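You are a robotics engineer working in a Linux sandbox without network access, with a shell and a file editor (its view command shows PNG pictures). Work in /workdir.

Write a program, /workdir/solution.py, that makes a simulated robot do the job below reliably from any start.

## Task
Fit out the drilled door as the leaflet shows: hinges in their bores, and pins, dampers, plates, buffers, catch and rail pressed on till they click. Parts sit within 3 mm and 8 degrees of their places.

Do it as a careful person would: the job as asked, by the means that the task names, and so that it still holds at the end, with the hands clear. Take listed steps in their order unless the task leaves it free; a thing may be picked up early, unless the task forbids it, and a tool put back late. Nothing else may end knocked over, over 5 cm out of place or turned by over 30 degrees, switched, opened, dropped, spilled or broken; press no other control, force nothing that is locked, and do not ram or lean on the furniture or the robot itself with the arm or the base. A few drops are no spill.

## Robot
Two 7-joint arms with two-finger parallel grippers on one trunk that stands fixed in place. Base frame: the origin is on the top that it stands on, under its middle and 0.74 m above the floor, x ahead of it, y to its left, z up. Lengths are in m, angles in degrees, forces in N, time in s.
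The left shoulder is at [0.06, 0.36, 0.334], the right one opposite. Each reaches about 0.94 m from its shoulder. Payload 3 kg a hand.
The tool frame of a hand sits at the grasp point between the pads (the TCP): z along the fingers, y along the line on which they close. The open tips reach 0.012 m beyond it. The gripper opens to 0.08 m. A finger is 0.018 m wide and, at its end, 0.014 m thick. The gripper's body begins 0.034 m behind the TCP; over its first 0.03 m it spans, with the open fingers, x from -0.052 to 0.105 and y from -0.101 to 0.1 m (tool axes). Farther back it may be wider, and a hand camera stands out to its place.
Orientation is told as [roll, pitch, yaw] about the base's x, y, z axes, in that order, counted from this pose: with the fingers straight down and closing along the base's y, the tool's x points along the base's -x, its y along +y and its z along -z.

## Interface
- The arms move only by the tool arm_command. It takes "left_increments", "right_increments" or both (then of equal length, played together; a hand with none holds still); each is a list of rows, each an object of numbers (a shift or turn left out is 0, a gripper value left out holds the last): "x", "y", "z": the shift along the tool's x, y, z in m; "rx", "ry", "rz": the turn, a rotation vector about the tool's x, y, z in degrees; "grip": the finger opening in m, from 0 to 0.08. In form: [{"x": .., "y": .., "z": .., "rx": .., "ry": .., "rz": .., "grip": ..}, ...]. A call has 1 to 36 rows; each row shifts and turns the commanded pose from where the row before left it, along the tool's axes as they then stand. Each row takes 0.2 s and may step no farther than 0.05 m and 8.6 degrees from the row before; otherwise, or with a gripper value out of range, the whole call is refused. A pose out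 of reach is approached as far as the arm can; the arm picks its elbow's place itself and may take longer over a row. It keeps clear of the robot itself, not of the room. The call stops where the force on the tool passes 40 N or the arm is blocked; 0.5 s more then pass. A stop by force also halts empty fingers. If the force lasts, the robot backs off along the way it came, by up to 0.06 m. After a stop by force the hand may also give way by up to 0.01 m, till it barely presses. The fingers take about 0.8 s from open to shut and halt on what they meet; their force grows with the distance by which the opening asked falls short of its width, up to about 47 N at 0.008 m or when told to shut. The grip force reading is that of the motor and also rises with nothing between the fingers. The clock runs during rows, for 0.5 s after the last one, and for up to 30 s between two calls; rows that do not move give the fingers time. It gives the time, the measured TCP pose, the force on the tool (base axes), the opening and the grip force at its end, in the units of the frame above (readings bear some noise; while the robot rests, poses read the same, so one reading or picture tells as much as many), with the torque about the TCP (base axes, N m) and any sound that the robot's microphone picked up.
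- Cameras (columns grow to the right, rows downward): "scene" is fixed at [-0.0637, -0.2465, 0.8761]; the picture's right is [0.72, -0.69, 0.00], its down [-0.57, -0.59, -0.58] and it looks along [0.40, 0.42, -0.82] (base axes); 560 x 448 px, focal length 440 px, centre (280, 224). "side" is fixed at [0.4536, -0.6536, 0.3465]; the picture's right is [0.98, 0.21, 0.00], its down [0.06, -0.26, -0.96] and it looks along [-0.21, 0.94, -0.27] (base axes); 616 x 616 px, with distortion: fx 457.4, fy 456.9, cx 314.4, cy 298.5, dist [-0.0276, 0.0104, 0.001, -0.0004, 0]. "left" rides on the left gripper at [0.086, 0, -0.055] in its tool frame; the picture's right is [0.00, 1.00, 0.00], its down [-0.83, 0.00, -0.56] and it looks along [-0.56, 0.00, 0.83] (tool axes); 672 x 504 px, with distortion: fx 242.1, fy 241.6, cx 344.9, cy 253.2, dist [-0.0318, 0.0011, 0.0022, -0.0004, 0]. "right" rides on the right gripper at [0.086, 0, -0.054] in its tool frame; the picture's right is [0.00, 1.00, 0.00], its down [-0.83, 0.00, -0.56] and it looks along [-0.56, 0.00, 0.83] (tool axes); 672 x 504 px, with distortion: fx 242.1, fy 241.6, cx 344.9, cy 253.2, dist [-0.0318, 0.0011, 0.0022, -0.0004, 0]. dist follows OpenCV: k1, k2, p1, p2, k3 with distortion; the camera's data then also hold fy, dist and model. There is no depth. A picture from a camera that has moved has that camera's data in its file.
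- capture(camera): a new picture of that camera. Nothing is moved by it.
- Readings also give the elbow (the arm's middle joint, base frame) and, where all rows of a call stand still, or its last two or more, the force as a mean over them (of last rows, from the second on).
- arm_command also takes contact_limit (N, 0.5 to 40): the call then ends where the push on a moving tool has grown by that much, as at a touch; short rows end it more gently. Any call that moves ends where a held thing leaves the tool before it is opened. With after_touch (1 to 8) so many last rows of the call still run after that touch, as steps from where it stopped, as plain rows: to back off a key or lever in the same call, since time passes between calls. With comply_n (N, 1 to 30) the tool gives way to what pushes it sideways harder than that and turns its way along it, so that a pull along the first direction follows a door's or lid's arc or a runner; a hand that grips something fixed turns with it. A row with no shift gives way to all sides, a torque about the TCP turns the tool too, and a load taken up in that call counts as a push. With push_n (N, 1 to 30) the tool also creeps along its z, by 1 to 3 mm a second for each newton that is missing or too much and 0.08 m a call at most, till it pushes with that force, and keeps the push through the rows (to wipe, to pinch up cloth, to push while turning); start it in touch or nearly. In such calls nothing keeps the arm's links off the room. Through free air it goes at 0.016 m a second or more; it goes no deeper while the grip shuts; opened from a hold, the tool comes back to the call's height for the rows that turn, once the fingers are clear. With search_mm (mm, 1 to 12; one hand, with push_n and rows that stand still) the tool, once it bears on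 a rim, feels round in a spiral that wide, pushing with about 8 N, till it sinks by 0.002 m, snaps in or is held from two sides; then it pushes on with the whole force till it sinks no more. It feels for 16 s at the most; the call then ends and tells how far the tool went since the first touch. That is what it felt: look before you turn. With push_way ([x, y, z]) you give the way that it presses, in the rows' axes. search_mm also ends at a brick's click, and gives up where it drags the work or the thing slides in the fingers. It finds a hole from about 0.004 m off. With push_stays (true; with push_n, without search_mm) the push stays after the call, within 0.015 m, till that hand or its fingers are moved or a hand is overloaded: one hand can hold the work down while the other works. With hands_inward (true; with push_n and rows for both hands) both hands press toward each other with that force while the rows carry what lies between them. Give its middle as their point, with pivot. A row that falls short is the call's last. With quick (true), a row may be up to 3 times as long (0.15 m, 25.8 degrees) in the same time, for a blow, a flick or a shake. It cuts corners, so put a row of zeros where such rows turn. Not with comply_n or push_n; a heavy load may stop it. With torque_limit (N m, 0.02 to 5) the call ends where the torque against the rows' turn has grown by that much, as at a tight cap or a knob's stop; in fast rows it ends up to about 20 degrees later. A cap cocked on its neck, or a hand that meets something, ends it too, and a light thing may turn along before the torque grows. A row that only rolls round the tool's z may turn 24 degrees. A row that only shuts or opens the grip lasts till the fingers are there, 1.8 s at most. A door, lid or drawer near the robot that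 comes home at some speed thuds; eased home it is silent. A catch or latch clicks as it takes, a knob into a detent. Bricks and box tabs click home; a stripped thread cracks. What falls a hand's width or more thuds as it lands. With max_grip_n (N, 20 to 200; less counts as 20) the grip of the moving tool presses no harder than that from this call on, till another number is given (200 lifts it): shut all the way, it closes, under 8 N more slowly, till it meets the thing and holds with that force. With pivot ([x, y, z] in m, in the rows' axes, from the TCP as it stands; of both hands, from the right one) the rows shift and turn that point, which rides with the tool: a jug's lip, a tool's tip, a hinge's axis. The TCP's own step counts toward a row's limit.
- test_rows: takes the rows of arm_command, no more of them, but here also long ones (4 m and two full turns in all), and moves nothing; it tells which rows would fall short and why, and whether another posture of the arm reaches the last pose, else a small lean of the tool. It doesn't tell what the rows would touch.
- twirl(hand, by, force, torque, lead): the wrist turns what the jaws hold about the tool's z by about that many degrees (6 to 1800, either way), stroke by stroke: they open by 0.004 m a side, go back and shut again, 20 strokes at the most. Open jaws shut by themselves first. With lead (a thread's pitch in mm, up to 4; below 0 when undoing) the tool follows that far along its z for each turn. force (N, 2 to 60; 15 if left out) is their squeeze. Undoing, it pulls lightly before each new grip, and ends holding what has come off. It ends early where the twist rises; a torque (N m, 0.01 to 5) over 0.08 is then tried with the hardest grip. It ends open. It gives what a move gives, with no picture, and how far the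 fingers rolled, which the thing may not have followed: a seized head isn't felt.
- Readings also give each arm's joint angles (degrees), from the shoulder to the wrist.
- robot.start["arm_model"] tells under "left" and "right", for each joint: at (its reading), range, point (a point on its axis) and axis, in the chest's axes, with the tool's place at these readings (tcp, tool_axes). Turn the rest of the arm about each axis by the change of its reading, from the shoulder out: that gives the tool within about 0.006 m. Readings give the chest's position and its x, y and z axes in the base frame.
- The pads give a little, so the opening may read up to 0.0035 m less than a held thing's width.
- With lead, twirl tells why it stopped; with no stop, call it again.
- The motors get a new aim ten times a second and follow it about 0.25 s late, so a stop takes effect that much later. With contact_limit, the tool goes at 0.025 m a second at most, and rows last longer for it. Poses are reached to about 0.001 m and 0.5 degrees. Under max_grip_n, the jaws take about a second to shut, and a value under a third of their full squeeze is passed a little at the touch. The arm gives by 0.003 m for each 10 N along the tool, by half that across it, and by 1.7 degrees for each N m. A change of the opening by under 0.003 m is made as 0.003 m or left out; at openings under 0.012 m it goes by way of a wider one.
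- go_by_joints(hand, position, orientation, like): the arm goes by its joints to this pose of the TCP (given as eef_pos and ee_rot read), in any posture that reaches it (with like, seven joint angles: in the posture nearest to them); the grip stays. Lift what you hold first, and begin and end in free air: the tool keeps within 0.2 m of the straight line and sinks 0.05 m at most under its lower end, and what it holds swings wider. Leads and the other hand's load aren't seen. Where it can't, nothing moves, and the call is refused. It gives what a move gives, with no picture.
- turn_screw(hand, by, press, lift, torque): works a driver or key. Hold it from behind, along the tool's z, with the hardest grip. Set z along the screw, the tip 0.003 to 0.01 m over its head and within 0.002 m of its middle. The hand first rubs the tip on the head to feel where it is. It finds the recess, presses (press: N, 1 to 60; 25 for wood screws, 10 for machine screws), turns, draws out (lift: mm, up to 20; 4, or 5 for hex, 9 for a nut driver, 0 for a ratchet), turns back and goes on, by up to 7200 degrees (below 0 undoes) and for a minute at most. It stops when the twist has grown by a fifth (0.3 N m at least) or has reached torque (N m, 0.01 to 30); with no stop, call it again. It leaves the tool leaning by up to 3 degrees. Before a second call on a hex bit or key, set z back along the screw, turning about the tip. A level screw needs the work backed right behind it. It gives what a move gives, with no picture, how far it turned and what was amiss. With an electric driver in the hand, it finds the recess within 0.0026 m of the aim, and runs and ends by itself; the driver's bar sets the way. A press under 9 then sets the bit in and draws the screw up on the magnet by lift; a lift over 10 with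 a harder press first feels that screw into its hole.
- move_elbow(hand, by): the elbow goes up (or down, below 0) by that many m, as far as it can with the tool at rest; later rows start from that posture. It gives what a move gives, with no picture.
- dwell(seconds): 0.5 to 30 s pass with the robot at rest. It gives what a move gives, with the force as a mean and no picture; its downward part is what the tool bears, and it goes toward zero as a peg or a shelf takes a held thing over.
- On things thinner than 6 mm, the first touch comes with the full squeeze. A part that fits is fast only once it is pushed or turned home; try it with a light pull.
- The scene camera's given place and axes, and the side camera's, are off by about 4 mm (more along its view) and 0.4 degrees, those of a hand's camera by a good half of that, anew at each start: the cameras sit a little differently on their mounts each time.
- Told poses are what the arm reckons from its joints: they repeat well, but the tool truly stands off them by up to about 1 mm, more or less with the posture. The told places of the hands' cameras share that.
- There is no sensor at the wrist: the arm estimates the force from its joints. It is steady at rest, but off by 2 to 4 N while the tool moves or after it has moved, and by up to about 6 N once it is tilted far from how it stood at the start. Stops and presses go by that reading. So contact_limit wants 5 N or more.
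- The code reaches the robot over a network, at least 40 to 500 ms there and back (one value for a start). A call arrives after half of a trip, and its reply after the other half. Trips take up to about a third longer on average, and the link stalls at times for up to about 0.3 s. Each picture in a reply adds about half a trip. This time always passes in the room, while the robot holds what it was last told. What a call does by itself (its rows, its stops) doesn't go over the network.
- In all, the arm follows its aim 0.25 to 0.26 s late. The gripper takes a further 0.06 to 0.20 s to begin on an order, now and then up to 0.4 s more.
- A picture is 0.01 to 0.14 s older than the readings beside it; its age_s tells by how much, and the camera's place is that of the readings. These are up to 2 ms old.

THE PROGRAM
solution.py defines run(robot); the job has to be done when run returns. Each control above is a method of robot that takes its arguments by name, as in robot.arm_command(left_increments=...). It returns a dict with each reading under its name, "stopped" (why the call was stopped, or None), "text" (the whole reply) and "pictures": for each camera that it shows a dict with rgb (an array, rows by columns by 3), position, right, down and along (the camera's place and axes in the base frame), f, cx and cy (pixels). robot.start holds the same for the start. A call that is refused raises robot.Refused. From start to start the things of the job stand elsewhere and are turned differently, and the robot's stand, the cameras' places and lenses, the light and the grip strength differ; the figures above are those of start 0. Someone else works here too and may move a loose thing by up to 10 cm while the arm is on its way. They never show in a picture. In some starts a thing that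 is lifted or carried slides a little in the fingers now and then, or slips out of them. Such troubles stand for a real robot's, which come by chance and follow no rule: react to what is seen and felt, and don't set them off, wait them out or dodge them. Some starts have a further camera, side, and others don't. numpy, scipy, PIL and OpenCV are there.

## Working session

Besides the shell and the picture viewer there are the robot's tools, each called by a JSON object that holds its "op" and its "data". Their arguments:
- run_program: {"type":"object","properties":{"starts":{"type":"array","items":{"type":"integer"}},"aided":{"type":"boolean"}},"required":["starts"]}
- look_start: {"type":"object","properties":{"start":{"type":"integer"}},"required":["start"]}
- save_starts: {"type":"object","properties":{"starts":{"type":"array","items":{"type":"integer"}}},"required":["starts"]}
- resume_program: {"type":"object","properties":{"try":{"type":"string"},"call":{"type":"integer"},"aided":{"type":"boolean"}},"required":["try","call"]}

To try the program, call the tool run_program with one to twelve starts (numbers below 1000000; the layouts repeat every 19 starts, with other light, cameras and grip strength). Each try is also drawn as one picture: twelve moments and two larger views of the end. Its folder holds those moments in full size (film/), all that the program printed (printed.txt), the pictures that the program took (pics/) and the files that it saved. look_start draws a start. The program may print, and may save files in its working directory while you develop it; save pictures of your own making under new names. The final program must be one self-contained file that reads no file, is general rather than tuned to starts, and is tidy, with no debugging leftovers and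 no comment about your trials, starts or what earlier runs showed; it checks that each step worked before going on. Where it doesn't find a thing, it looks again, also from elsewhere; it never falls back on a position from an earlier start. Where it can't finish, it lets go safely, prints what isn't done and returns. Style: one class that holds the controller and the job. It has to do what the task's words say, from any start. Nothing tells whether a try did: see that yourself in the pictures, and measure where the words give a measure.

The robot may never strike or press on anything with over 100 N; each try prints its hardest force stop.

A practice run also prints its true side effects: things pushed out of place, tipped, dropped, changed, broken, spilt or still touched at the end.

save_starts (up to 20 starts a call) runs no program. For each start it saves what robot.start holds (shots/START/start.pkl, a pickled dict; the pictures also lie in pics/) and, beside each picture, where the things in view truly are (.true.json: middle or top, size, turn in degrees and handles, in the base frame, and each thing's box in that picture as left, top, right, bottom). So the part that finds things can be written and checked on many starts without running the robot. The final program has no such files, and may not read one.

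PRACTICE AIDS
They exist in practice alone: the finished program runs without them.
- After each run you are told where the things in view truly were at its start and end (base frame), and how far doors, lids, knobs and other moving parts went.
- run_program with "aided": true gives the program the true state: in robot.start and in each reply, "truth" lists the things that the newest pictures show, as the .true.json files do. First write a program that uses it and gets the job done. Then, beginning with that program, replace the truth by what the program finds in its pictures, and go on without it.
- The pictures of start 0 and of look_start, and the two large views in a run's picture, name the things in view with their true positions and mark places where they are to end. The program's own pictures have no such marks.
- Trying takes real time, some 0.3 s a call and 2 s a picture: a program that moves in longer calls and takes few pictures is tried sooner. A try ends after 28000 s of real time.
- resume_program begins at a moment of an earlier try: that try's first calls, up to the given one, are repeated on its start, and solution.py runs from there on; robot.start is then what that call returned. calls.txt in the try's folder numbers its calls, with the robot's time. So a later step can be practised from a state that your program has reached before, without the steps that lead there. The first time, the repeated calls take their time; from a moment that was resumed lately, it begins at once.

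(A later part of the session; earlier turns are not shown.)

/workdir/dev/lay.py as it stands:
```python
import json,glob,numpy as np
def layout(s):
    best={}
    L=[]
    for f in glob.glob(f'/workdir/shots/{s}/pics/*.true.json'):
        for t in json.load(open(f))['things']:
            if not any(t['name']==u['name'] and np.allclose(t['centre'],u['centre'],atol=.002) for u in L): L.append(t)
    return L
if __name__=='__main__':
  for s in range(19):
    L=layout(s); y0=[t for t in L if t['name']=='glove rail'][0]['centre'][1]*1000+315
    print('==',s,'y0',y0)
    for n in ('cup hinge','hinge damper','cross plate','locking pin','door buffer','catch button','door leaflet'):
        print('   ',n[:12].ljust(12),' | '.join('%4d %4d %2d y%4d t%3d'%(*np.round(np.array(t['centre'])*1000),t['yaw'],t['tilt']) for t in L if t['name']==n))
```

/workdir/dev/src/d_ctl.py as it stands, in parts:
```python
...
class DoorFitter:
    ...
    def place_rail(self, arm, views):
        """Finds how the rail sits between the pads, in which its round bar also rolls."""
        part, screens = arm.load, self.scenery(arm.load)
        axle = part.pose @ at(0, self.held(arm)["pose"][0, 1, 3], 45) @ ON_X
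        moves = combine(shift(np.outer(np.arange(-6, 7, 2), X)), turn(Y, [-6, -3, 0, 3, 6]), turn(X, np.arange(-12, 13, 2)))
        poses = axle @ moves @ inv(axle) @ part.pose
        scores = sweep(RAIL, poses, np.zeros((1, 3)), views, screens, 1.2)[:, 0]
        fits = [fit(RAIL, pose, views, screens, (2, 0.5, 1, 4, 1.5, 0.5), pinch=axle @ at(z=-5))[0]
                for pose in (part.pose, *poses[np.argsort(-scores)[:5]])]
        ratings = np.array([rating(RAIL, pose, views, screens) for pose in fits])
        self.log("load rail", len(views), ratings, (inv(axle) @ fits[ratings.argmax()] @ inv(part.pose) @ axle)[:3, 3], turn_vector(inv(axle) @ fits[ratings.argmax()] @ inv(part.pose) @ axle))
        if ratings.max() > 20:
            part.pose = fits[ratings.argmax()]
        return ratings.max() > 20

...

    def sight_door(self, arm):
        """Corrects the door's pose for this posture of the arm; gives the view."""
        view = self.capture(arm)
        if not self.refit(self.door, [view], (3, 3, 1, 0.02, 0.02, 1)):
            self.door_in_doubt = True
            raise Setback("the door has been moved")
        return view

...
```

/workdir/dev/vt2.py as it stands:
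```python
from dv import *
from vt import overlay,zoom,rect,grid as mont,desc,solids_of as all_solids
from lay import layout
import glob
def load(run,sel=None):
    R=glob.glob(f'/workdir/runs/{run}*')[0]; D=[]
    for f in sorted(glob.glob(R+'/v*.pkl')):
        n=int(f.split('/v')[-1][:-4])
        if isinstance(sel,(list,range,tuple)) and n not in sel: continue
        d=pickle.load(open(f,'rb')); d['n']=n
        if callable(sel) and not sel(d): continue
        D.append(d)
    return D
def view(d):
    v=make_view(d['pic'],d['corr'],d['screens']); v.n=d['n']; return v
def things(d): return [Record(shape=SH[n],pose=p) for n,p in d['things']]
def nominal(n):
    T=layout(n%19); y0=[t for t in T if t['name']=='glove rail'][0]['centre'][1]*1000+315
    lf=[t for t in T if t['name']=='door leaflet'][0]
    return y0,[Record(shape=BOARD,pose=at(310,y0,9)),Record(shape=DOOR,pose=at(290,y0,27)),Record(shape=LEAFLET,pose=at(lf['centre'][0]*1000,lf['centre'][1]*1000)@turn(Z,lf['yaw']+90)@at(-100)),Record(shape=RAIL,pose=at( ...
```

{"op": "run_program", "data": {"starts": [40,60,78,45,79,34,97,43,41,59,98,44], "aided": true}}

```text
start 40: the program ran to its end; ended at 302 s after 125 calls; force stops 0; side effects: none; picture: runs/025_start40/film.png
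truly, at the start (base frame, m): cup hinge middle [0.484, 0.429, 0.035], turned 140.0 degrees; cup hinge middle [0.358, 0.231, 0.044], turned 98.0 degrees; hinge damper middle [0.346, 0.449, 0.011], turned 136.0 degrees; cross plate middle [0.242, 0.279, 0.021], turned 21.0 degrees; hinge damper middle [0.359, 0.365, 0.02], turned -141.0 degrees; cross plate middle [0.46, 0.281, 0.021], turned 61.0 degrees; locking pin middle [0.315, -0.28, 0.015], turned -91.0 degrees; locking pin middle [0.331, -0.215, 0.015], turned -92.0 degrees; locking pin middle [0.206, -0.287, 0.015], turned 167.0 degrees; door buffer middle [0.438, -0.047, 0.016], turned -105.0 degrees; door buffer middle [0.421, -0.286, 0.016], turned 166.0 degrees; catch button middle [0.332, -0.397, 0.011], turned 89.0 degrees; glove rail middle [0.31, -0.32, 0.04], turned 0.0 degrees; door leaflet middle [0.571, -0.014, 0.133], turned -90.0 degrees; drilled door middle [0.29, -0.005, 0.018], turned -90.0 degrees; green kit board middle [0.31, -0.005, 0.013], turned -90.0 degrees
truly, at the end (base frame, m): cup hinge middle [0.484, 0.429, 0.035], turned 140.0 degrees; cup hinge middle [0.358, 0.231, 0.044], turned 98.0 degrees; hinge damper middle [0.346, 0.449, 0.011], turned 136.0 degrees; cross plate middle [0.242, 0.279, 0.021], turned 21.0 degrees; hinge damper middle [0.359, 0.365, 0.02], turned -141.0 degrees; cross plate middle [0.46, 0.281, 0.021], turned 61.0 degrees; locking pin middle [0.316, -0.28, 0.015], turned -1.0 degrees; locking pin middle [0.332, -0.215, 0.015], turned -2.0 degrees; locking pin middle [0.206, -0.286, 0.015], turned 78.0 degrees; locking pin middle [0.276, -0.292, 0.015], turned -28.0 degrees; door buffer middle [0.435, -0.047, 0.016], turned 179.0 degrees; door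 buffer middle [0.421, -0.289, 0.016], turned -101.0 degrees; catch button middle [0.332, -0.397, 0.011], turned 89.0 degrees; glove rail middle [0.265, -0.005, 0.042], turned 90.0 degrees; chopstick middle [0.176, -0.77, 0.002], turned -90.0 degrees; chopstick middle [0.16, -0.77, 0.002], turned -90.0 degrees
The door is fitted out.

start 60: the program ran to its end; ended at 828 s after 448 calls; force stops 0; side effects: none; picture: runs/025_start60/film.png
truly, at the start (base frame, m): cup hinge middle [0.305, 0.364, 0.035], turned 69.0 degrees; cup hinge middle [0.325, 0.145, 0.044], turned -90.0 degrees; hinge damper middle [0.503, 0.346, 0.011], turned -67.0 degrees; cross plate middle [0.236, 0.14, 0.021], turned -90.0 degrees; hinge damper middle [0.411, 0.218, 0.02], turned 32.0 degrees; cross plate middle [0.221, 0.245, 0.021], turned -166.0 degrees; locking pin middle [0.352, -0.313, 0.015], turned -83.0 degrees; locking pin middle [0.321, -0.378, 0.015], turned -115.0 degrees; locking pin middle [0.207, -0.381, 0.015], turned 157.0 degrees; locking pin middle [0.333, -0.345, 0.024], turned -90.0 degrees; door buffer middle [0.487, -0.368, 0.007], turned -150.0 degrees; door buffer middle [0.289, -0.518, 0.01], turned 19.0 degrees; catch button middle [0.367, -0.494, 0.011], turned 9.0 degrees; glove rail middle [0.31, -0.42, 0.04], turned 0.0 degrees; door leaflet middle [0.581, -0.099, 0.133], turned -91.0 degrees
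truly, at the end (base frame, m): cup hinge middle [0.305, 0.364, 0.035], turned 69.0 degrees; cup hinge middle [0.325, 0.145, 0.044], turned -90.0 degrees; hinge damper middle [0.503, 0.346, 0.011], turned -67.0 degrees; cross plate middle [0.236, 0.14, 0.021], turned -90.0 degrees; hinge damper middle [0.411, 0.218, 0.02], turned 32.0 degrees; cross plate middle [0.221, 0.245, 0.021], turned -166.0 degrees; locking pin middle [0.351, -0.313, 0.015], turned -173.0 degrees; locking pin middle [0.32, -0.377, 0.015], turned 156.0 degrees; locking pin middle [0.207, -0.382, 0.015], turned -113.0 degrees; locking pin middle [0.333, -0.345, 0.024], turned -90.0 degrees; door buffer middle [0.487, -0.368, 0.007], turned -150.0 degrees; door buffer middle [0.289, -0.518, 0.01], turned 19.0 degrees; catch button middle [0.367, -0.494, 0.011], turned 9.0 degrees; glove rail middle [0.266, -0.105, 0.042], turned -90.0 degrees
The door is fitted out.

start 78: the program ran to its end; ended at 261 s after 115 calls; force stops 0; side effects: none; picture: runs/025_start78/film.png
truly, at the start (base frame, m): cup hinge middle [0.484, 0.429, 0.035], turned 140.0 degrees; cup hinge middle [0.358, 0.231, 0.044], turned 98.0 degrees; hinge damper middle [0.346, 0.449, 0.011], turned 136.0 degrees; cross plate middle [0.242, 0.279, 0.021], turned 21.0 degrees; hinge damper middle [0.359, 0.365, 0.02], turned -141.0 degrees; cross plate middle [0.46, 0.281, 0.021], turned 61.0 degrees; locking pin middle [0.315, -0.28, 0.015], turned -91.0 degrees; locking pin middle [0.331, -0.215, 0.015], turned -92.0 degrees; locking pin middle [0.206, -0.287, 0.015], turned 167.0 degrees; locking pin middle [0.275, -0.292, 0.015], turned -118.0 degrees; door buffer middle [0.438, -0.047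, 0.016], turned -105.0 degrees; door buffer middle [0.421, -0.286, 0.016], turned 166.0 degrees; catch button middle [0.332, -0.397, 0.011], turned 89.0 degrees; glove rail middle [0.31, -0.32, 0.04], turned 0.0 degrees; door leaflet middle [0.571, -0.014, 0.133], turned -90.0 degrees; green kit board middle [0.31, -0.005, 0.013], turned -90.0 degrees
truly, at the end (base frame, m): cup hinge middle [0.484, 0.429, 0.035], turned 140.0 degrees; cup hinge middle [0.358, 0.231, 0.044], turned 98.0 degrees; hinge damper middle [0.346, 0.449, 0.011], turned 136.0 degrees; cross plate middle [0.242, 0.279, 0.021], turned 21.0 degrees; hinge damper middle [0.359, 0.365, 0.02], turned -141.0 degrees; cross plate middle [0.46, 0.281, 0.021], turned 61.0 degrees; locking pin middle [0.314, -0.28, 0.015], turned -180.0 degrees; locking pin middle [0.33, -0.215, 0.015], turned 179.0 degrees; locking pin middle [0.206, -0.286, 0.015], turned 78.0 degrees; locking pin middle [0.274, -0.291, 0.015], turned 153.0 degrees; door buffer middle [0.435, -0.047, 0.016], turned 179.0 degrees; door buffer middle [0.421, -0.289, 0.016], turned -101.0 degrees; catch button middle [0.332, -0.397, 0.011], turned 89.0 degrees; glove rail middle [0.265, -0.005, 0.042], turned 90.0 degrees; chopstick middle [0.176, -0.77, 0.002], turned -90.0 degrees; chopstick middle [0.16, -0.77, 0.002], turned -90.0 degrees
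The door is fitted out.

start 45: the program ran to its end; ended at 217 s after 111 calls; force stops 0; side effects: none; picture: runs/025_start45/film.png
truly, at the start (base frame, m): cup hinge middle [0.404, 0.327, 0.044], turned 18.0 degrees; cup hinge middle [0.325, 0.295, 0.044], turned -90.0 degrees; hinge damper middle [0.243, 0.498, 0.011], turned -132.0 degrees; cross plate middle [0.236, 0.29, 0.021], turned -90.0 degrees; hinge damper middle [0.462, 0.422, 0.02], turned -67.0 degrees; cross plate middle [0.278, 0.361, 0.021], turned -23.0 degrees; locking pin middle [0.195, -0.195, 0.024], turned -90.0 degrees; locking pin middle [0.223, -0.236, 0.015], turned 18.0 degrees; locking pin middle [0.258, -0.243, 0.015], turned 80.0 degrees; locking pin middle [0.352, -0.169, 0.015], turned -7.0 degrees; door buffer middle [0.35, -0.313, 0.016], turned 38.0 degrees; door buffer middle [0.487, -0.211, 0.007], turned -129.0 degrees; catch button middle [0.398, -0.312, 0.02], turned -179.0 degrees; glove rail middle [0.31, -0.27, 0.04], turned 0.0 degrees; door leaflet middle [0.576, 0.057, 0.133], turned -89.0 degrees; drilled door middle [0.29, 0.045, 0.018], turned -90.0 degrees
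truly, at the end (base frame, m): cup hinge middle [0.404, 0.327, 0.044], turned 18.0 degrees; cup hinge middle [0.325, 0.295, 0.044], turned -90.0 degrees; hinge damper middle [0.243, 0.498, 0.011], turned -132.0 degrees; cross plate middle [0.236, 0.29, 0.021], turned -90.0 degrees; hinge damper middle [0.462, 0.422, 0.02], turned -67.0 degrees; cross plate middle [0.278, 0.361, 0.021], turned -23.0 degrees; locking pin middle [0.195, -0.195, 0.024], turned -90.0 degrees; locking pin middle [0.223, -0.235, 0.015], turned 106.0 degrees; locking pin middle [0.257, -0.243, 0.015], turned 168.0 degrees; locking pin middle [0.352, -0.168, 0.015], turned 82.0 degrees; door buffer middle [0.348, -0.31, 0.016], turned 127.0 degrees; door buffer middle [0.487, -0.211, 0.007], turned -129.0 degrees; catch button middle [0.398, -0.312, 0.02], turned -178.0 degrees; glove rail middle [0.265, 0.045, 0.042], turned -90.0 degrees; chopstick middle [0.176, -0.72, 0.002], turned -90.0 degrees; chopstick middle [0.16, -0.72, 0.002], turned -90.0 degrees
The door is fitted out.

start 79: the program ran to its end; ended at 228 s after 103 calls; force stops 0; side effects: none; picture: runs/025_start79/film.png
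truly, at the start (base frame, m): cup hinge middle [0.305, 0.364, 0.035], turned 69.0 degrees; cup hinge middle [0.325, 0.145, 0.044], turned -90.0 degrees; hinge damper middle [0.503, 0.346, 0.011], turned -67.0 degrees; cross plate middle [0.236, 0.14, 0.021], turned -90.0 degrees; hinge damper middle [0.411, 0.218, 0.02], turned 32.0 degrees; cross plate middle [0.221, 0.245, 0.021], turned -166.0 degrees; locking pin middle [0.352, -0.313, 0.015], turned -83.0 degrees; locking pin middle [0.321, -0.378, 0.015], turned -115.0 degrees; locking pin middle [0.207, -0.381, 0.015], turned 157.0 degrees; locking pin middle [0.333, -0.345, 0.024], turned -90.0 degrees; door buffer middle [0.487, -0.368, 0.007], turned -150.0 degrees; door buffer middle [0.289, -0.518, 0.01], turned 19.0 degrees; catch button middle [0.367, -0.494, 0.011], turned 9.0 degrees; glove rail middle [0.31, -0.42, 0.04], turned 0.0 degrees; door leaflet middle [0.581, -0.099, 0.133], turned -91.0 degrees; drilled door middle [0.29, -0.105, 0.018], turned -90.0 degrees
truly, at the end (base frame, m): cup hinge middle [0.305, 0.364, 0.035], turned 69.0 degrees; cup hinge middle [0.325, 0.145, 0.044], turned -90.0 degrees; hinge damper middle [0.503, 0.346, 0.011], turned -67.0 degrees; cross plate middle [0.236, 0.14, 0.021], turned -90.0 degrees; hinge damper middle [0.411, 0.219, 0.02], turned 32.0 degrees; cross plate middle [0.221, 0.245, 0.021], turned -166.0 degrees; locking pin middle [0.351, -0.313, 0.015], turned -173.0 degrees; locking pin middle [0.32, -0.377, 0.015], turned 156.0 degrees; locking pin middle [0.208, -0.38, 0.015], turned 68.0 degrees; locking pin middle [0.333, -0.345, 0.024], turned -90.0 degrees; door buffer middle [0.487, -0.368, 0.007], turned -150.0 degrees; door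 buffer middle [0.289, -0.518, 0.01], turned 19.0 degrees; catch button middle [0.367, -0.494, 0.011], turned 9.0 degrees; glove rail middle [0.265, -0.105, 0.042], turned 90.0 degrees
The door is fitted out.

start 34: the program ran to its end; ended at 260 s after 121 calls; force stops 0; side effects: none; picture: runs/025_start34/film.png
truly, at the start (base frame, m): cup hinge middle [0.385, 0.535, 0.035], turned -35.0 degrees; cup hinge middle [0.325, 0.345, 0.044], turned -90.0 degrees; hinge damper middle [0.149, 0.449, 0.018], turned -48.0 degrees; cross plate middle [0.222, 0.383, 0.021], turned 121.0 degrees; hinge damper middle [0.505, 0.361, 0.011], turned 107.0 degrees; cross plate middle [0.245, 0.476, 0.021], turned -137.0 degrees; locking pin middle [0.224, -0.172, 0.015], turned 127.0 degrees; locking pin middle [0.292, -0.174, 0.015], turned 170.0 degrees; locking pin middle [0.287, -0.145, 0.024], turned -90.0 degrees; locking pin middle [0.343, -0.19, 0.015], turned 101.0 degrees; door buffer middle [0.508, -0.152, 0.007], turned 42.0 degrees; door buffer middle [0.425, -0.042, 0.016], turned 124.0 degrees; catch button middle [0.261, -0.278, 0.02], turned -55.0 degrees; glove rail middle [0.31, -0.22, 0.04], turned 0.0 degrees; door leaflet middle [0.583, 0.097, 0.133], turned -90.0 degrees; drilled door middle [0.29, 0.095, 0.018], turned -90.0 degrees
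truly, at the end (base frame, m): cup hinge middle [0.385, 0.535, 0.035], turned -35.0 degrees; cup hinge middle [0.325, 0.345, 0.044], turned -90.0 degrees; hinge damper middle [0.149, 0.449, 0.018], turned -48.0 degrees; cross plate middle [0.222, 0.383, 0.021], turned 121.0 degrees; hinge damper middle [0.505, 0.361, 0.011], turned 107.0 degrees; cross plate middle [0.245, 0.476, 0.021], turned -137.0 degrees; locking pin middle [0.224, -0.172, 0.015], turned 127.0 degrees; locking pin middle [0.292, -0.173, 0.015], turned 170.0 degrees; locking pin middle [0.287, -0.145, 0.024], turned -90.0 degrees; locking pin middle [0.343, -0.19, 0.015], turned 101.0 degrees; door buffer middle [0.508, -0.152, 0.007], turned 42.0 degrees; door buffer middle [0.425, -0.042, 0.016], turned 124.0 degrees; catch button middle [0.261, -0.278, 0.02], turned -55.0 degrees; glove rail middle [0.265, 0.095, 0.042], turned 90.0 degrees; chopstick middle [0.176, -0.67, 0.002], turned -90.0 degrees; chopstick middle [0.16, -0.67, 0.002], turned -90.0 degrees
The door is fitted out.

start 97: the program ran to its end; ended at 274 s after 133 calls; force stops 0; side effects: none; picture: runs/025_start97/film.png
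truly, at the start (base frame, m): cup hinge middle [0.484, 0.429, 0.035], turned 140.0 degrees; cup hinge middle [0.358, 0.231, 0.044], turned 98.0 degrees; hinge damper middle [0.346, 0.449, 0.011], turned 136.0 degrees; cross plate middle [0.242, 0.279, 0.021], turned 21.0 degrees; hinge damper middle [0.359, 0.365, 0.02], turned -141.0 degrees; cross plate middle [0.46, 0.281, 0.021], turned 61.0 degrees; locking pin middle [0.315, -0.28, 0.015], turned -91.0 degrees; locking pin middle [0.331, -0.215, 0.015], turned -92.0 degrees; locking pin middle [0.206, -0.287, 0.015], turned 167.0 degrees; locking pin middle [0.275, -0.292, 0.015], turned -118.0 degrees; door buffer middle [0.438, -0.047, 0.016], turned -105.0 degrees; door buffer middle [0.421, -0.286, 0.016], turned 166.0 degrees; catch button middle [0.332, -0.397, 0.011], turned 89.0 degrees; glove rail middle [0.31, -0.32, 0.04], turned 0.0 degrees; door leaflet middle [0.571, -0.014, 0.133], turned -90.0 degrees; green kit board middle [0.31, -0.005, 0.013], turned -90.0 degrees
truly, at the end (base frame, m): cup hinge middle [0.484, 0.429, 0.035], turned 140.0 degrees; cup hinge middle [0.358, 0.231, 0.044], turned 98.0 degrees; hinge damper middle [0.346, 0.449, 0.011], turned 136.0 degrees; cross plate middle [0.242, 0.279, 0.021], turned 21.0 degrees; hinge damper middle [0.359, 0.365, 0.02], turned -141.0 degrees; cross plate middle [0.46, 0.281, 0.021], turned 61.0 degrees; locking pin middle [0.314, -0.28, 0.015], turned -180.0 degrees; locking pin middle [0.33, -0.215, 0.015], turned 179.0 degrees; locking pin middle [0.206, -0.286, 0.015], turned 78.0 degrees; locking pin middle [0.274, -0.291, 0.015], turned 153.0 degrees; door buffer middle [0.435, -0.047, 0.016], turned 179.0 degrees; door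 buffer middle [0.422, -0.283, 0.016], turned 79.0 degrees; catch button middle [0.332, -0.397, 0.011], turned 89.0 degrees; glove rail middle [0.265, -0.006, 0.042], turned 90.0 degrees; chopstick middle [0.176, -0.77, 0.002], turned -90.0 degrees; chopstick middle [0.16, -0.77, 0.002], turned -90.0 degrees
The door is fitted out.

start 43: the program ran to its end; ended at 263 s after 136 calls; force stops 0; side effects: none; picture: runs/025_start43/film.png
truly, at the start (base frame, m): cup hinge middle [0.211, 0.521, 0.044], turned -74.0 degrees; cup hinge middle [0.327, 0.482, 0.044], turned 89.0 degrees; hinge damper middle [0.574, 0.454, 0.011], turned -99.0 degrees; cross plate middle [0.236, 0.44, 0.021], turned -90.0 degrees; hinge damper middle [0.274, 0.641, 0.011], turned 169.0 degrees; cross plate middle [0.447, 0.569, 0.021], turned -76.0 degrees; locking pin middle [0.342, -0.074, 0.015], turned 124.0 degrees; locking pin middle [0.326, -0.02, 0.015], turned 26.0 degrees; locking pin middle [0.184, -0.072, 0.015], turned 98.0 degrees; locking pin middle [0.141, -0.101, 0.006], turned -141.0 degrees; door buffer middle [0.385, -0.173, 0.016], turned 165.0 degrees; door buffer middle [0.437, -0.148, 0.016], turned 84.0 degrees; catch button middle [0.326, -0.2, 0.011], turned 151.0 degrees; glove rail middle [0.31, -0.12, 0.04], turned 0.0 degrees; door leaflet middle [0.576, 0.205, 0.133], turned -92.0 degrees; green kit board middle [0.31, 0.195, 0.013], turned -90.0 degrees
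truly, at the end (base frame, m): cup hinge middle [0.211, 0.521, 0.044], turned -74.0 degrees; cup hinge middle [0.327, 0.482, 0.044], turned 89.0 degrees; hinge damper middle [0.574, 0.454, 0.011], turned -99.0 degrees; cross plate middle [0.236, 0.44, 0.021], turned -90.0 degrees; hinge damper middle [0.274, 0.641, 0.011], turned 169.0 degrees; cross plate middle [0.447, 0.569, 0.021], turned -76.0 degrees; locking pin middle [0.341, -0.073, 0.015], turned 170.0 degrees; locking pin middle [0.326, -0.019, 0.015], turned 65.0 degrees; locking pin middle [0.183, -0.071, 0.015], turned 126.0 degrees; locking pin middle [0.141, -0.101, 0.006], turned -141.0 degrees; door buffer middle [0.382, -0.172, 0.016], turned 163.0 degrees; door buffer middle [0.437, -0.145, 0.016], turned 87.0 degrees; catch button middle [0.326, -0.2, 0.011], turned 151.0 degrees; glove rail middle [0.265, 0.195, 0.042], turned -90.0 degrees; chopstick middle [0.176, -0.57, 0.002], turned -90.0 degrees; chopstick middle [0.16, -0.57, 0.002], turned -90.0 degrees
The door is fitted out.

start 41: the program ran to its end; ended at 233 s after 104 calls; force stops 0; side effects: none; picture: runs/025_start41/film.png
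truly, at the start (base frame, m): cup hinge middle [0.305, 0.364, 0.035], turned 69.0 degrees; cup hinge middle [0.325, 0.145, 0.044], turned -90.0 degrees; hinge damper middle [0.503, 0.346, 0.011], turned -67.0 degrees; cross plate middle [0.236, 0.14, 0.021], turned -90.0 degrees; hinge damper middle [0.411, 0.218, 0.02], turned 32.0 degrees; cross plate middle [0.221, 0.245, 0.021], turned -166.0 degrees; locking pin middle [0.352, -0.313, 0.015], turned -83.0 degrees; locking pin middle [0.321, -0.378, 0.015], turned -115.0 degrees; locking pin middle [0.207, -0.381, 0.015], turned 157.0 degrees; locking pin middle [0.333, -0.345, 0.024], turned -90.0 degrees; door buffer middle [0.487, -0.368, 0.007], turned -150.0 degrees; door buffer middle [0.289, -0.518, 0.01], turned 19.0 degrees; catch button middle [0.367, -0.494, 0.011], turned 9.0 degrees; glove rail middle [0.31, -0.42, 0.04], turned 0.0 degrees; door leaflet middle [0.581, -0.099, 0.133], turned -91.0 degrees; green kit board middle [0.31, -0.105, 0.013], turned -90.0 degrees
truly, at the end (base frame, m): cup hinge middle [0.305, 0.364, 0.035], turned 69.0 degrees; cup hinge middle [0.325, 0.145, 0.044], turned -90.0 degrees; hinge damper middle [0.503, 0.346, 0.011], turned -67.0 degrees; cross plate middle [0.236, 0.14, 0.021], turned -90.0 degrees; hinge damper middle [0.411, 0.218, 0.02], turned 32.0 degrees; cross plate middle [0.221, 0.245, 0.021], turned -166.0 degrees; locking pin middle [0.351, -0.313, 0.015], turned -173.0 degrees; locking pin middle [0.32, -0.377, 0.015], turned 156.0 degrees; locking pin middle [0.208, -0.38, 0.015], turned 68.0 degrees; locking pin middle [0.333, -0.345, 0.024], turned -90.0 degrees; door buffer middle [0.487, -0.368, 0.007], turned -150.0 degrees; door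 buffer middle [0.289, -0.518, 0.01], turned 19.0 degrees; catch button middle [0.367, -0.494, 0.011], turned 9.0 degrees; glove rail middle [0.265, -0.105, 0.042], turned 90.0 degrees
The door is fitted out.

start 59: the program ran to its end; ended at 228 s after 111 calls; force stops 0; side effects: none; picture: runs/025_start59/film.png
truly, at the start (base frame, m): cup hinge middle [0.484, 0.429, 0.035], turned 140.0 degrees; cup hinge middle [0.358, 0.231, 0.044], turned 98.0 degrees; hinge damper middle [0.346, 0.449, 0.011], turned 136.0 degrees; cross plate middle [0.242, 0.279, 0.021], turned 21.0 degrees; hinge damper middle [0.359, 0.365, 0.02], turned -141.0 degrees; cross plate middle [0.46, 0.281, 0.021], turned 61.0 degrees; locking pin middle [0.315, -0.28, 0.015], turned -91.0 degrees; locking pin middle [0.331, -0.215, 0.015], turned -92.0 degrees; locking pin middle [0.206, -0.287, 0.015], turned 167.0 degrees; locking pin middle [0.275, -0.292, 0.015], turned -118.0 degrees; door buffer middle [0.438, -0.047, 0.016], turned -105.0 degrees; door buffer middle [0.421, -0.286, 0.016], turned 166.0 degrees; catch button middle [0.332, -0.397, 0.011], turned 89.0 degrees; glove rail middle [0.31, -0.32, 0.04], turned 0.0 degrees; door leaflet middle [0.571, -0.014, 0.133], turned -90.0 degrees
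truly, at the end (base frame, m): cup hinge middle [0.484, 0.429, 0.035], turned 140.0 degrees; cup hinge middle [0.358, 0.231, 0.044], turned 98.0 degrees; hinge damper middle [0.346, 0.449, 0.011], turned 136.0 degrees; cross plate middle [0.242, 0.279, 0.021], turned 21.0 degrees; hinge damper middle [0.359, 0.365, 0.02], turned -141.0 degrees; cross plate middle [0.46, 0.281, 0.021], turned 61.0 degrees; locking pin middle [0.314, -0.28, 0.015], turned -180.0 degrees; locking pin middle [0.33, -0.215, 0.015], turned 179.0 degrees; locking pin middle [0.206, -0.286, 0.015], turned 78.0 degrees; locking pin middle [0.274, -0.291, 0.015], turned 153.0 degrees; door buffer middle [0.435, -0.047, 0.016], turned 179.0 degrees; door buffer middle [0.421, -0.289, 0.016], turned -101.0 degrees; catch button middle [0.332, -0.397, 0.011], turned 89.0 degrees; glove rail middle [0.265, -0.005, 0.042], turned 90.0 degrees; chopstick middle [0.176, -0.77, 0.002], turned -90.0 degrees; chopstick middle [0.16, -0.77, 0.002], turned -90.0 degrees
The door is fitted out.

start 98: the program ran to its end; ended at 231 s after 111 calls; force stops 0; side effects: none; picture: runs/025_start98/film.png
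truly, at the start (base frame, m): cup hinge middle [0.305, 0.364, 0.035], turned 69.0 degrees; cup hinge middle [0.325, 0.145, 0.044], turned -90.0 degrees; hinge damper middle [0.503, 0.346, 0.011], turned -67.0 degrees; cross plate middle [0.236, 0.14, 0.021], turned -90.0 degrees; hinge damper middle [0.411, 0.218, 0.02], turned 32.0 degrees; cross plate middle [0.221, 0.245, 0.021], turned -166.0 degrees; locking pin middle [0.352, -0.313, 0.015], turned -83.0 degrees; locking pin middle [0.321, -0.378, 0.015], turned -115.0 degrees; locking pin middle [0.207, -0.381, 0.015], turned 157.0 degrees; locking pin middle [0.333, -0.345, 0.024], turned -90.0 degrees; door buffer middle [0.487, -0.368, 0.007], turned -150.0 degrees; door buffer middle [0.289, -0.518, 0.01], turned 19.0 degrees; catch button middle [0.367, -0.494, 0.011], turned 9.0 degrees; glove rail middle [0.31, -0.42, 0.04], turned 0.0 degrees; door leaflet middle [0.581, -0.099, 0.133], turned -91.0 degrees
truly, at the end (base frame, m): cup hinge middle [0.305, 0.364, 0.035], turned 69.0 degrees; cup hinge middle [0.325, 0.145, 0.044], turned -90.0 degrees; hinge damper middle [0.503, 0.346, 0.011], turned -67.0 degrees; cross plate middle [0.236, 0.14, 0.021], turned -90.0 degrees; hinge damper middle [0.411, 0.218, 0.02], turned 32.0 degrees; cross plate middle [0.221, 0.245, 0.021], turned -166.0 degrees; locking pin middle [0.351, -0.313, 0.015], turned -173.0 degrees; locking pin middle [0.32, -0.377, 0.015], turned 156.0 degrees; locking pin middle [0.208, -0.38, 0.015], turned 68.0 degrees; locking pin middle [0.333, -0.345, 0.024], turned -90.0 degrees; door buffer middle [0.487, -0.368, 0.007], turned -150.0 degrees; door buffer middle [0.289, -0.518, 0.01], turned 19.0 degrees; catch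 button middle [0.367, -0.494, 0.011], turned 9.0 degrees; glove rail middle [0.265, -0.105, 0.042], turned 90.0 degrees
The door is fitted out.

start 44: the program ran to its end; ended at 218 s after 110 calls; force stops 0; side effects: none; picture: runs/025_start44/film.png
truly, at the start (base frame, m): cup hinge middle [0.405, 0.538, 0.016], turned -14.0 degrees; cup hinge middle [0.325, 0.345, 0.044], turned -90.0 degrees; hinge damper middle [0.513, 0.381, 0.011], turned 145.0 degrees; cross plate middle [0.236, 0.34, 0.021], turned -90.0 degrees; hinge damper middle [0.27, 0.403, 0.02], turned 114.0 degrees; cross plate middle [0.226, 0.488, 0.017], turned -75.0 degrees; locking pin middle [0.328, -0.173, 0.015], turned 74.0 degrees; locking pin middle [0.176, -0.188, 0.015], turned -169.0 degrees; locking pin middle [0.287, -0.145, 0.024], turned -90.0 degrees; locking pin middle [0.238, -0.186, 0.015], turned 52.0 degrees; door buffer middle [0.525, -0.14, 0.007], turned 159.0 degrees; door buffer middle [0.431, 0.03, 0.016], turned 43.0 degrees; catch button middle [0.188, -0.253, 0.02], turned 134.0 degrees; glove rail middle [0.31, -0.22, 0.04], turned 0.0 degrees; door leaflet middle [0.587, 0.126, 0.133], turned -90.0 degrees; drilled door middle [0.29, 0.095, 0.018], turned -90.0 degrees
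truly, at the end (base frame, m): cup hinge middle [0.405, 0.538, 0.016], turned -14.0 degrees; cup hinge middle [0.325, 0.345, 0.044], turned -90.0 degrees; hinge damper middle [0.513, 0.381, 0.011], turned 145.0 degrees; cross plate middle [0.236, 0.34, 0.021], turned -90.0 degrees; hinge damper middle [0.27, 0.403, 0.02], turned 114.0 degrees; cross plate middle [0.226, 0.488, 0.017], turned -75.0 degrees; locking pin middle [0.329, -0.173, 0.015], turned -15.0 degrees; locking pin middle [0.175, -0.187, 0.015], turned 104.0 degrees; locking pin middle [0.287, -0.145, 0.024], turned -90.0 degrees; locking pin middle [0.237, -0.186, 0.015], turned 141.0 degrees; door buffer middle [0.525, -0.14, 0.007], turned 159.0 degrees; door buffer middle [0.43, 0.033, 0.016], turned 101.0 degrees; catch button middle [0.188, -0.253, 0.02], turned 134.0 degrees; glove rail middle [0.265, 0.095, 0.042], turned -90.0 degrees; chopstick middle [0.176, -0.67, 0.002], turned -90.0 degrees; chopstick middle [0.16, -0.67, 0.002], turned -90.0 degrees
The door is fitted out.
```

```bash
cd /workdir/dev; for n in 40 60 78 45 79 34 97 43 41 59 98 44; do echo "== $n"; grep -h "load rail\|TRUTH rail\|height\|pushed\|SEATED\|SETBACK\|PRESSED" /workdir/runs/025_start$n/log.txt | sed -e 's/  */ /g' -e 's/\[ /[/g' -e 's/TRUTH rail \[[^]]*\]/T/' -e 's/load rail/L/' | tail -n +2 | head -${H:-14} | cut -c1-130; done
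```

```text
== 40
 L 1 [-5.3 9.9 13.7 6.6 3.1 -1.6] [0.2 -0. -1. ] [5.4 0.6 0.1]
 L 2 [75.3 75.2 73.4 75.3 74.1 74.6] [0.4 -0.7 0. ] [4.7 0.2 0.6]
 L 1 [-0.1 -2.8 6.1 2.4 -2.9 2.4] [-2. 0.3 1.5] [1.7 -0.9 -0.1]
 T yaw 90.0 tilt 5 mine-true [-0.8 0.5 0.5] my tilt 5 yaw -269
 L 1 [-2.2 -9. -7.5 -11.9 -10.1 -2.4] [-0.3 0.2 -0.7] [0.7 0.7 -0.3]
 T yaw 90.0 tilt 0 mine-true [-1.2 -0.1 0. ] my tilt 0 yaw -270
 height 9.04 of 11
 pushed -1.46 [-0.1 0.4] 1
 T yaw 90.0 tilt 0 mine-true [1.2 1.2 -0.1] my tilt 0 yaw -90
 SEATED rail True
== 60
 L 1 [13.4 9.6 -1.2 -6.3 13.4 -4.4] [0.6 0.9 0.4] [-0.1 -0.2 0.3]
 L 2 [113.1 113. 112.8 112.8 113.3 112.7] [-1.3 1. -0.8] [-0.2 -0.5 -0.5]
 L 1 [-15.1 -1.3 1.9 5.3 10. 6.3] [5.6 0.2 1. ] [-2.8 -0.5 -0.1]
 T yaw 90.0 tilt 1 mine-true [0.6 1.8 -0.6] my tilt 1 yaw 90
 L 1 [-19.5 -7.3 -2.1 5.5 5.9 -5.2] [5.7 -0.7 1.2] [-2.3 -0.6 -0.7]
 T yaw 91.0 tilt 1 mine-true [0.4 2.6 -0.3] my tilt 0 yaw -269
 height 10.29 of 11
 pushed 10.29 [0.2 0.1] 0
 SETBACK the rail does not go in
 L 1 [-16.6 4.3 7.1 -3.1 -2.7 5.5] [1.9 -0.7 1.2] [-1.5 -0.8 -0.6]
 L 2 [108.6 148.2 149.6 148.3 143.8 143.7] [2.5 -0.7 1. ] [0. -0. 0.1]
 L 1 [17.1 17.1 25.1 13.8 -9.7 0.9] [0. 0.3 0.5] [-0.8 0.3 0.3]
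 T yaw -175.0 tilt 49 mine-true [0.1 0.4 0.9] my tilt 49 yaw -196
 SETBACK the rail has slipped away
== 78
 L 1 [8.8 9.7 11.8 3.2 9.5 -3.2] [0.7 0.4 0.7] [-2.5 -0.4 0.2]
 L 2 [95.2 95.1 95.1 95.3 95.2 95.5] [-0.3 0.7 -0.3] [-3.6 -1.4 -0.4]
 L 1 [-1.5 26.6 17.1 28. 12.6 16.1] [1. -0.2 0.6] [-2. 0.3 -0.1]
 T yaw 89.0 tilt 6 mine-true [-0. 0. 0.6] my tilt 6 yaw 89
 L 1 [29.1 29.1 27.4 5.9 12.8 25.4] [0.4 -0.2 -0.4] [-0.5 -0.1 -0.2]
 T yaw 90.0 tilt 1 mine-true [0.4 -1.2 0.3] my tilt 1 yaw 90
 height 1.56 of 11
 pushed 0.27 [-0.2 0.4] 1
 T yaw 90.0 tilt 0 mine-true [0.9 -1. -0.2] my tilt 0 yaw -90
 SEATED rail True
== 45
 L 1 [70.6 82.1 82.5 83.6 70.3 82.7] [1.9 0.7 -0.1] [0.7 0.5 0.3]
 T yaw -90.0 tilt 3 mine-true [-1.2 1.3 -0.7] my tilt 1 yaw -90
 L 1 [106.8 106.8 106.8 100.2 106.7 91.1] [-0.4 -0. 0.4] [0.9 -0.8 -0.5]
 T yaw -90.0 tilt 2 mine-true [-1.5 1.2 -0.7] my tilt 1 yaw -91
 height 0.64 of 11
 pushed -0.66 [-0.1 -0. ] 1
 T yaw -90.0 tilt 0 mine-true [-0.7 0. -0.6] my tilt 0 yaw -90
 SEATED rail True
== 79
 L 1 [13.7 23.2 17.5 1.9 1.8 -1.1] [1.1 0.8 -0.9] [-3.8 0.5 0.2]
 T yaw 90.0 tilt 4 mine-true [0.7 -0.1 1. ] my tilt 4 yaw -270
 L 1 [39.2 39.5 39.2 30. 29.9 36. ] [0.6 -0.1 -0.3] [-1.2 -0.5 -0.1]
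 T yaw 90.0 tilt 1 mine-true [0.1 -0.5 0.8] my tilt 2 yaw 90
 height 1.89 of 11
 pushed 0.41 [0. 0.2] 1
 T yaw 90.0 tilt 0 mine-true [1.3 -0.6 -0. ] my tilt 0 yaw -90
 SEATED rail True
== 34
 L 1 [-3.3 8.6 3.9 -3.3 -5.3 -1.2] [-0.2 0.2 -1.3] [1.3 1.1 -0. ]
 SETBACK no place to look from
 L 1 [9.1 0. 3.5 9.1 -6.9 -12.4] [-0.4 0.1 -1.1] [1.3 1. 0. ]
 L 2 [23.1 46.2 25.9 26.1 46.5 50.5] [-0.4 1.4 -1.1] [0.9 -0.2 0.3]
 L 1 [-10.2 -1.9 -3.7 -3.5 -11.4 0.4] [6. 0.2 0.2] [-4.3 -0.1 0.2]
 T yaw -116.0 tilt 24 mine-true [-0.7 0.5 -0.2] my tilt 25 yaw -112
 L 1 [-9.5 3.8 1.3 -2.1 -11.4 -5.4] [-0. 0.1 0.2] [-1.5 2.7 0.1]
 T yaw 90.0 tilt 1 mine-true [1.8 0.2 -0.7] my tilt 0 yaw 90
 height 0.33 of 11
 pushed -0.77 [0.6 -0.1] 1
 T yaw 90.0 tilt 0 mine-true [0.6 -0.5 -0.6] my tilt 0 yaw -90
 SEATED rail True
== 97
 L 1 [-21.3 2.6 2. -0.5 -3.1 -8.1] [-0.7 -0.4 0.5] [-6. -0.2 -0.2]
 SETBACK no place to look from
 L 1 [-20.6 -3.8 0.4 -1.8 2.5 -2.1] [1.3 -0.3 0.5] [-7.6 -0.1 -0.2]
 L 2 [74.9 77. 76.7 76.4 77.6 77.9] [-2.3 -1.7 0.7] [-5.9 0.5 -0. ]
 L 1 [-25. -10.3 -15.7 -13.3 -18.7 -12.6] [0.4 0.6 -0.2] [5.4 0.1 0.4]
 T yaw -115.0 tilt 18 mine-true [1.6 -1.6 0.3] my tilt 17 yaw -112
 L 1 [-14.7 3.7 -1.3 -1.8 6.8 2.6] [0.7 0.9 0.1] [2.2 -0.1 0.4]
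 T yaw 90.0 tilt 0 mine-true [-2.6 1.2 1.1] my tilt 0 yaw 90
 height 10.01 of 11
 pushed 0.4 [-0.6 1.2] 1
 T yaw 90.0 tilt 0 mine-true [0.4 -2.1 -0.1] my tilt 0 yaw -90
 SEATED rail True
== 43
 L 1 [-9.3 29. 15.8 30.2 -2.1 9.2] [0.7 0.3 0.6] [-5.2 0.1 0.2]
 T yaw -90.0 tilt 6 mine-true [-0.7 0. 0.9] my tilt 5 yaw -89
 L 1 [24.7 24.7 24.7 7.3 5.7 7. ] [-0.5 0.3 -0.2] [-0.9 0.3 0.3]
 T yaw -90.0 tilt 1 mine-true [-0.4 -0.3 0.9] my tilt 1 yaw -89
 height 10.3 of 11
 pushed 10.3 [0.5 0.3] 0
 SETBACK the rail does not go in
 L 1 [24.2 24.2 24.1 17.8 6. 17.7] [0.1 0.5 -0. ] [-0. -0.1 0.3]
 T yaw -90.0 tilt 1 mine-true [-1.1 -0.3 0.1] my tilt 0 yaw -89
 L 1 [38. 38. 38.1 36.6 13.4 7.1] [-0.2 -0.4 0.8] [0.1 -0.4 -0.3]
 T yaw -91.0 tilt 1 mine-true [-1. 0.2 0.5] my tilt 0 yaw -90
 height 9.14 of 11
 pushed 0.47 [-0.8 1. ] 1
 T yaw -90.0 tilt 0 mine-true [1.1 1.5 -0.2] my tilt 0 yaw -90
== 41
 L 1 [44.5 44.5 44.8 47.6 48.3 47.4] [0.5 0.6 0.2] [-0. -0.1 0.3]
 T yaw 90.0 tilt 1 mine-true [0.5 -0. 1.6] my tilt 0 yaw 90
 L 1 [32.1 32.1 32. 24. 31.8 31.1] [-0.1 0.1 0.2] [0.1 -0.1 -0.1]
 T yaw 90.0 tilt 1 mine-true [0.9 -0.2 1. ] my tilt 0 yaw 90
 height 2.12 of 11
 pushed 0.94 [-0.8 1.2] 1
 T yaw 90.0 tilt 0 mine-true [1.7 -1. -0.1] my tilt 0 yaw -90
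 SEATED rail True
== 59
 L 1 [44.6 43. 46.6 23.2 36.3 19.4] [-2.2 -0.9 1.6] [-0.5 -0.5 -0.3]
 T yaw 90.0 tilt 0 mine-true [-0.6 1.7 0.8] my tilt 1 yaw 90
 L 1 [29. 31.7 31.7 29.4 29. 7.7] [-0.8 0. -0.9] [0.8 0.3 0.1]
 T yaw 90.0 tilt 1 mine-true [-1.2 2. 1.1] my tilt 1 yaw -270
 height 9.69 of 11
 pushed 0.92 [-0.4 2.3] 1
 T yaw 90.0 tilt 0 mine-true [0.6 -0.2 -0.5] my tilt 0 yaw -90
 SEATED rail True
== 98
 L 1 [15.6 49.8 49.5 49.8 50.1 49.7] [-0.1 -0.2 -0.2] [5.6 -0.4 -0.7]
 T yaw 90.0 tilt 5 mine-true [-0.5 0.8 1.4] my tilt 6 yaw 89
 L 1 [37.9 37.9 32.7 37.5 33. 31.7] [-0. -0.2 -0.3] [-0.1 0.3 0. ]
 T yaw 90.0 tilt 1 mine-true [-0.3 -0.1 1.2] my tilt 0 yaw 89
 height 10.46 of 11
 pushed 0.41 [-1.9 0.8] 1
 T yaw 90.0 tilt 0 mine-true [2.8 -1.4 -0. ] my tilt 0 yaw -90
 SEATED rail True
== 44
 L 1 [22. 65.9 61.4 60.9 68.3 57.8] [-2.1 0.6 0.5] [-6.2 -3.7 -0.3]
 T yaw -90.0 tilt 6 mine-true [0.1 -1.7 0.6] my tilt 7 yaw -90
 L 1 [71.2 75.9 71.2 71.5 76.2 63.7] [0. -0.1 -0. ] [-0.3 -0.1 0. ]
 T yaw -90.0 tilt 1 mine-true [-0.2 -2.1 0.5] my tilt 0 yaw -90
 height 1.79 of 11
 pushed 0.36 [-0.3 0.3] 1
 T yaw -90.0 tilt 0 mine-true [0. -1.9 -0.1] my tilt 0 yaw -90
 SEATED rail True
```

```bash
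cd /workdir/dev; cat > x13.py <<'E'
from vt2 import *
ims=[]
for n in sys.argv[2:]:
    D=load(sys.argv[1]+'_start'+n,lambda d:d['load'] and d['load'][0]=='rail')
    i=[k for k,d in enumerate(D) if d['tag'].endswith('sight_door')][0]
    d=D[i+1]; v=view(d)
    nxt=D[i+2] if len(D)>i+2 else None
    im=cv2.resize(v.rgb[...,::-1].astype('u1')[20:420,170:520],None,fx=1.3,fy=1.3)
    cv2.putText(im,'%s %d'%(n,d['n']),(3,14),0,.5,(0,255,255)); ims.append(im.copy())
mont(ims,4)
E
python3 x13.py 025 40 60 78 45 79 34 97 43 41 59 98 44
```

```text
(no output)
```

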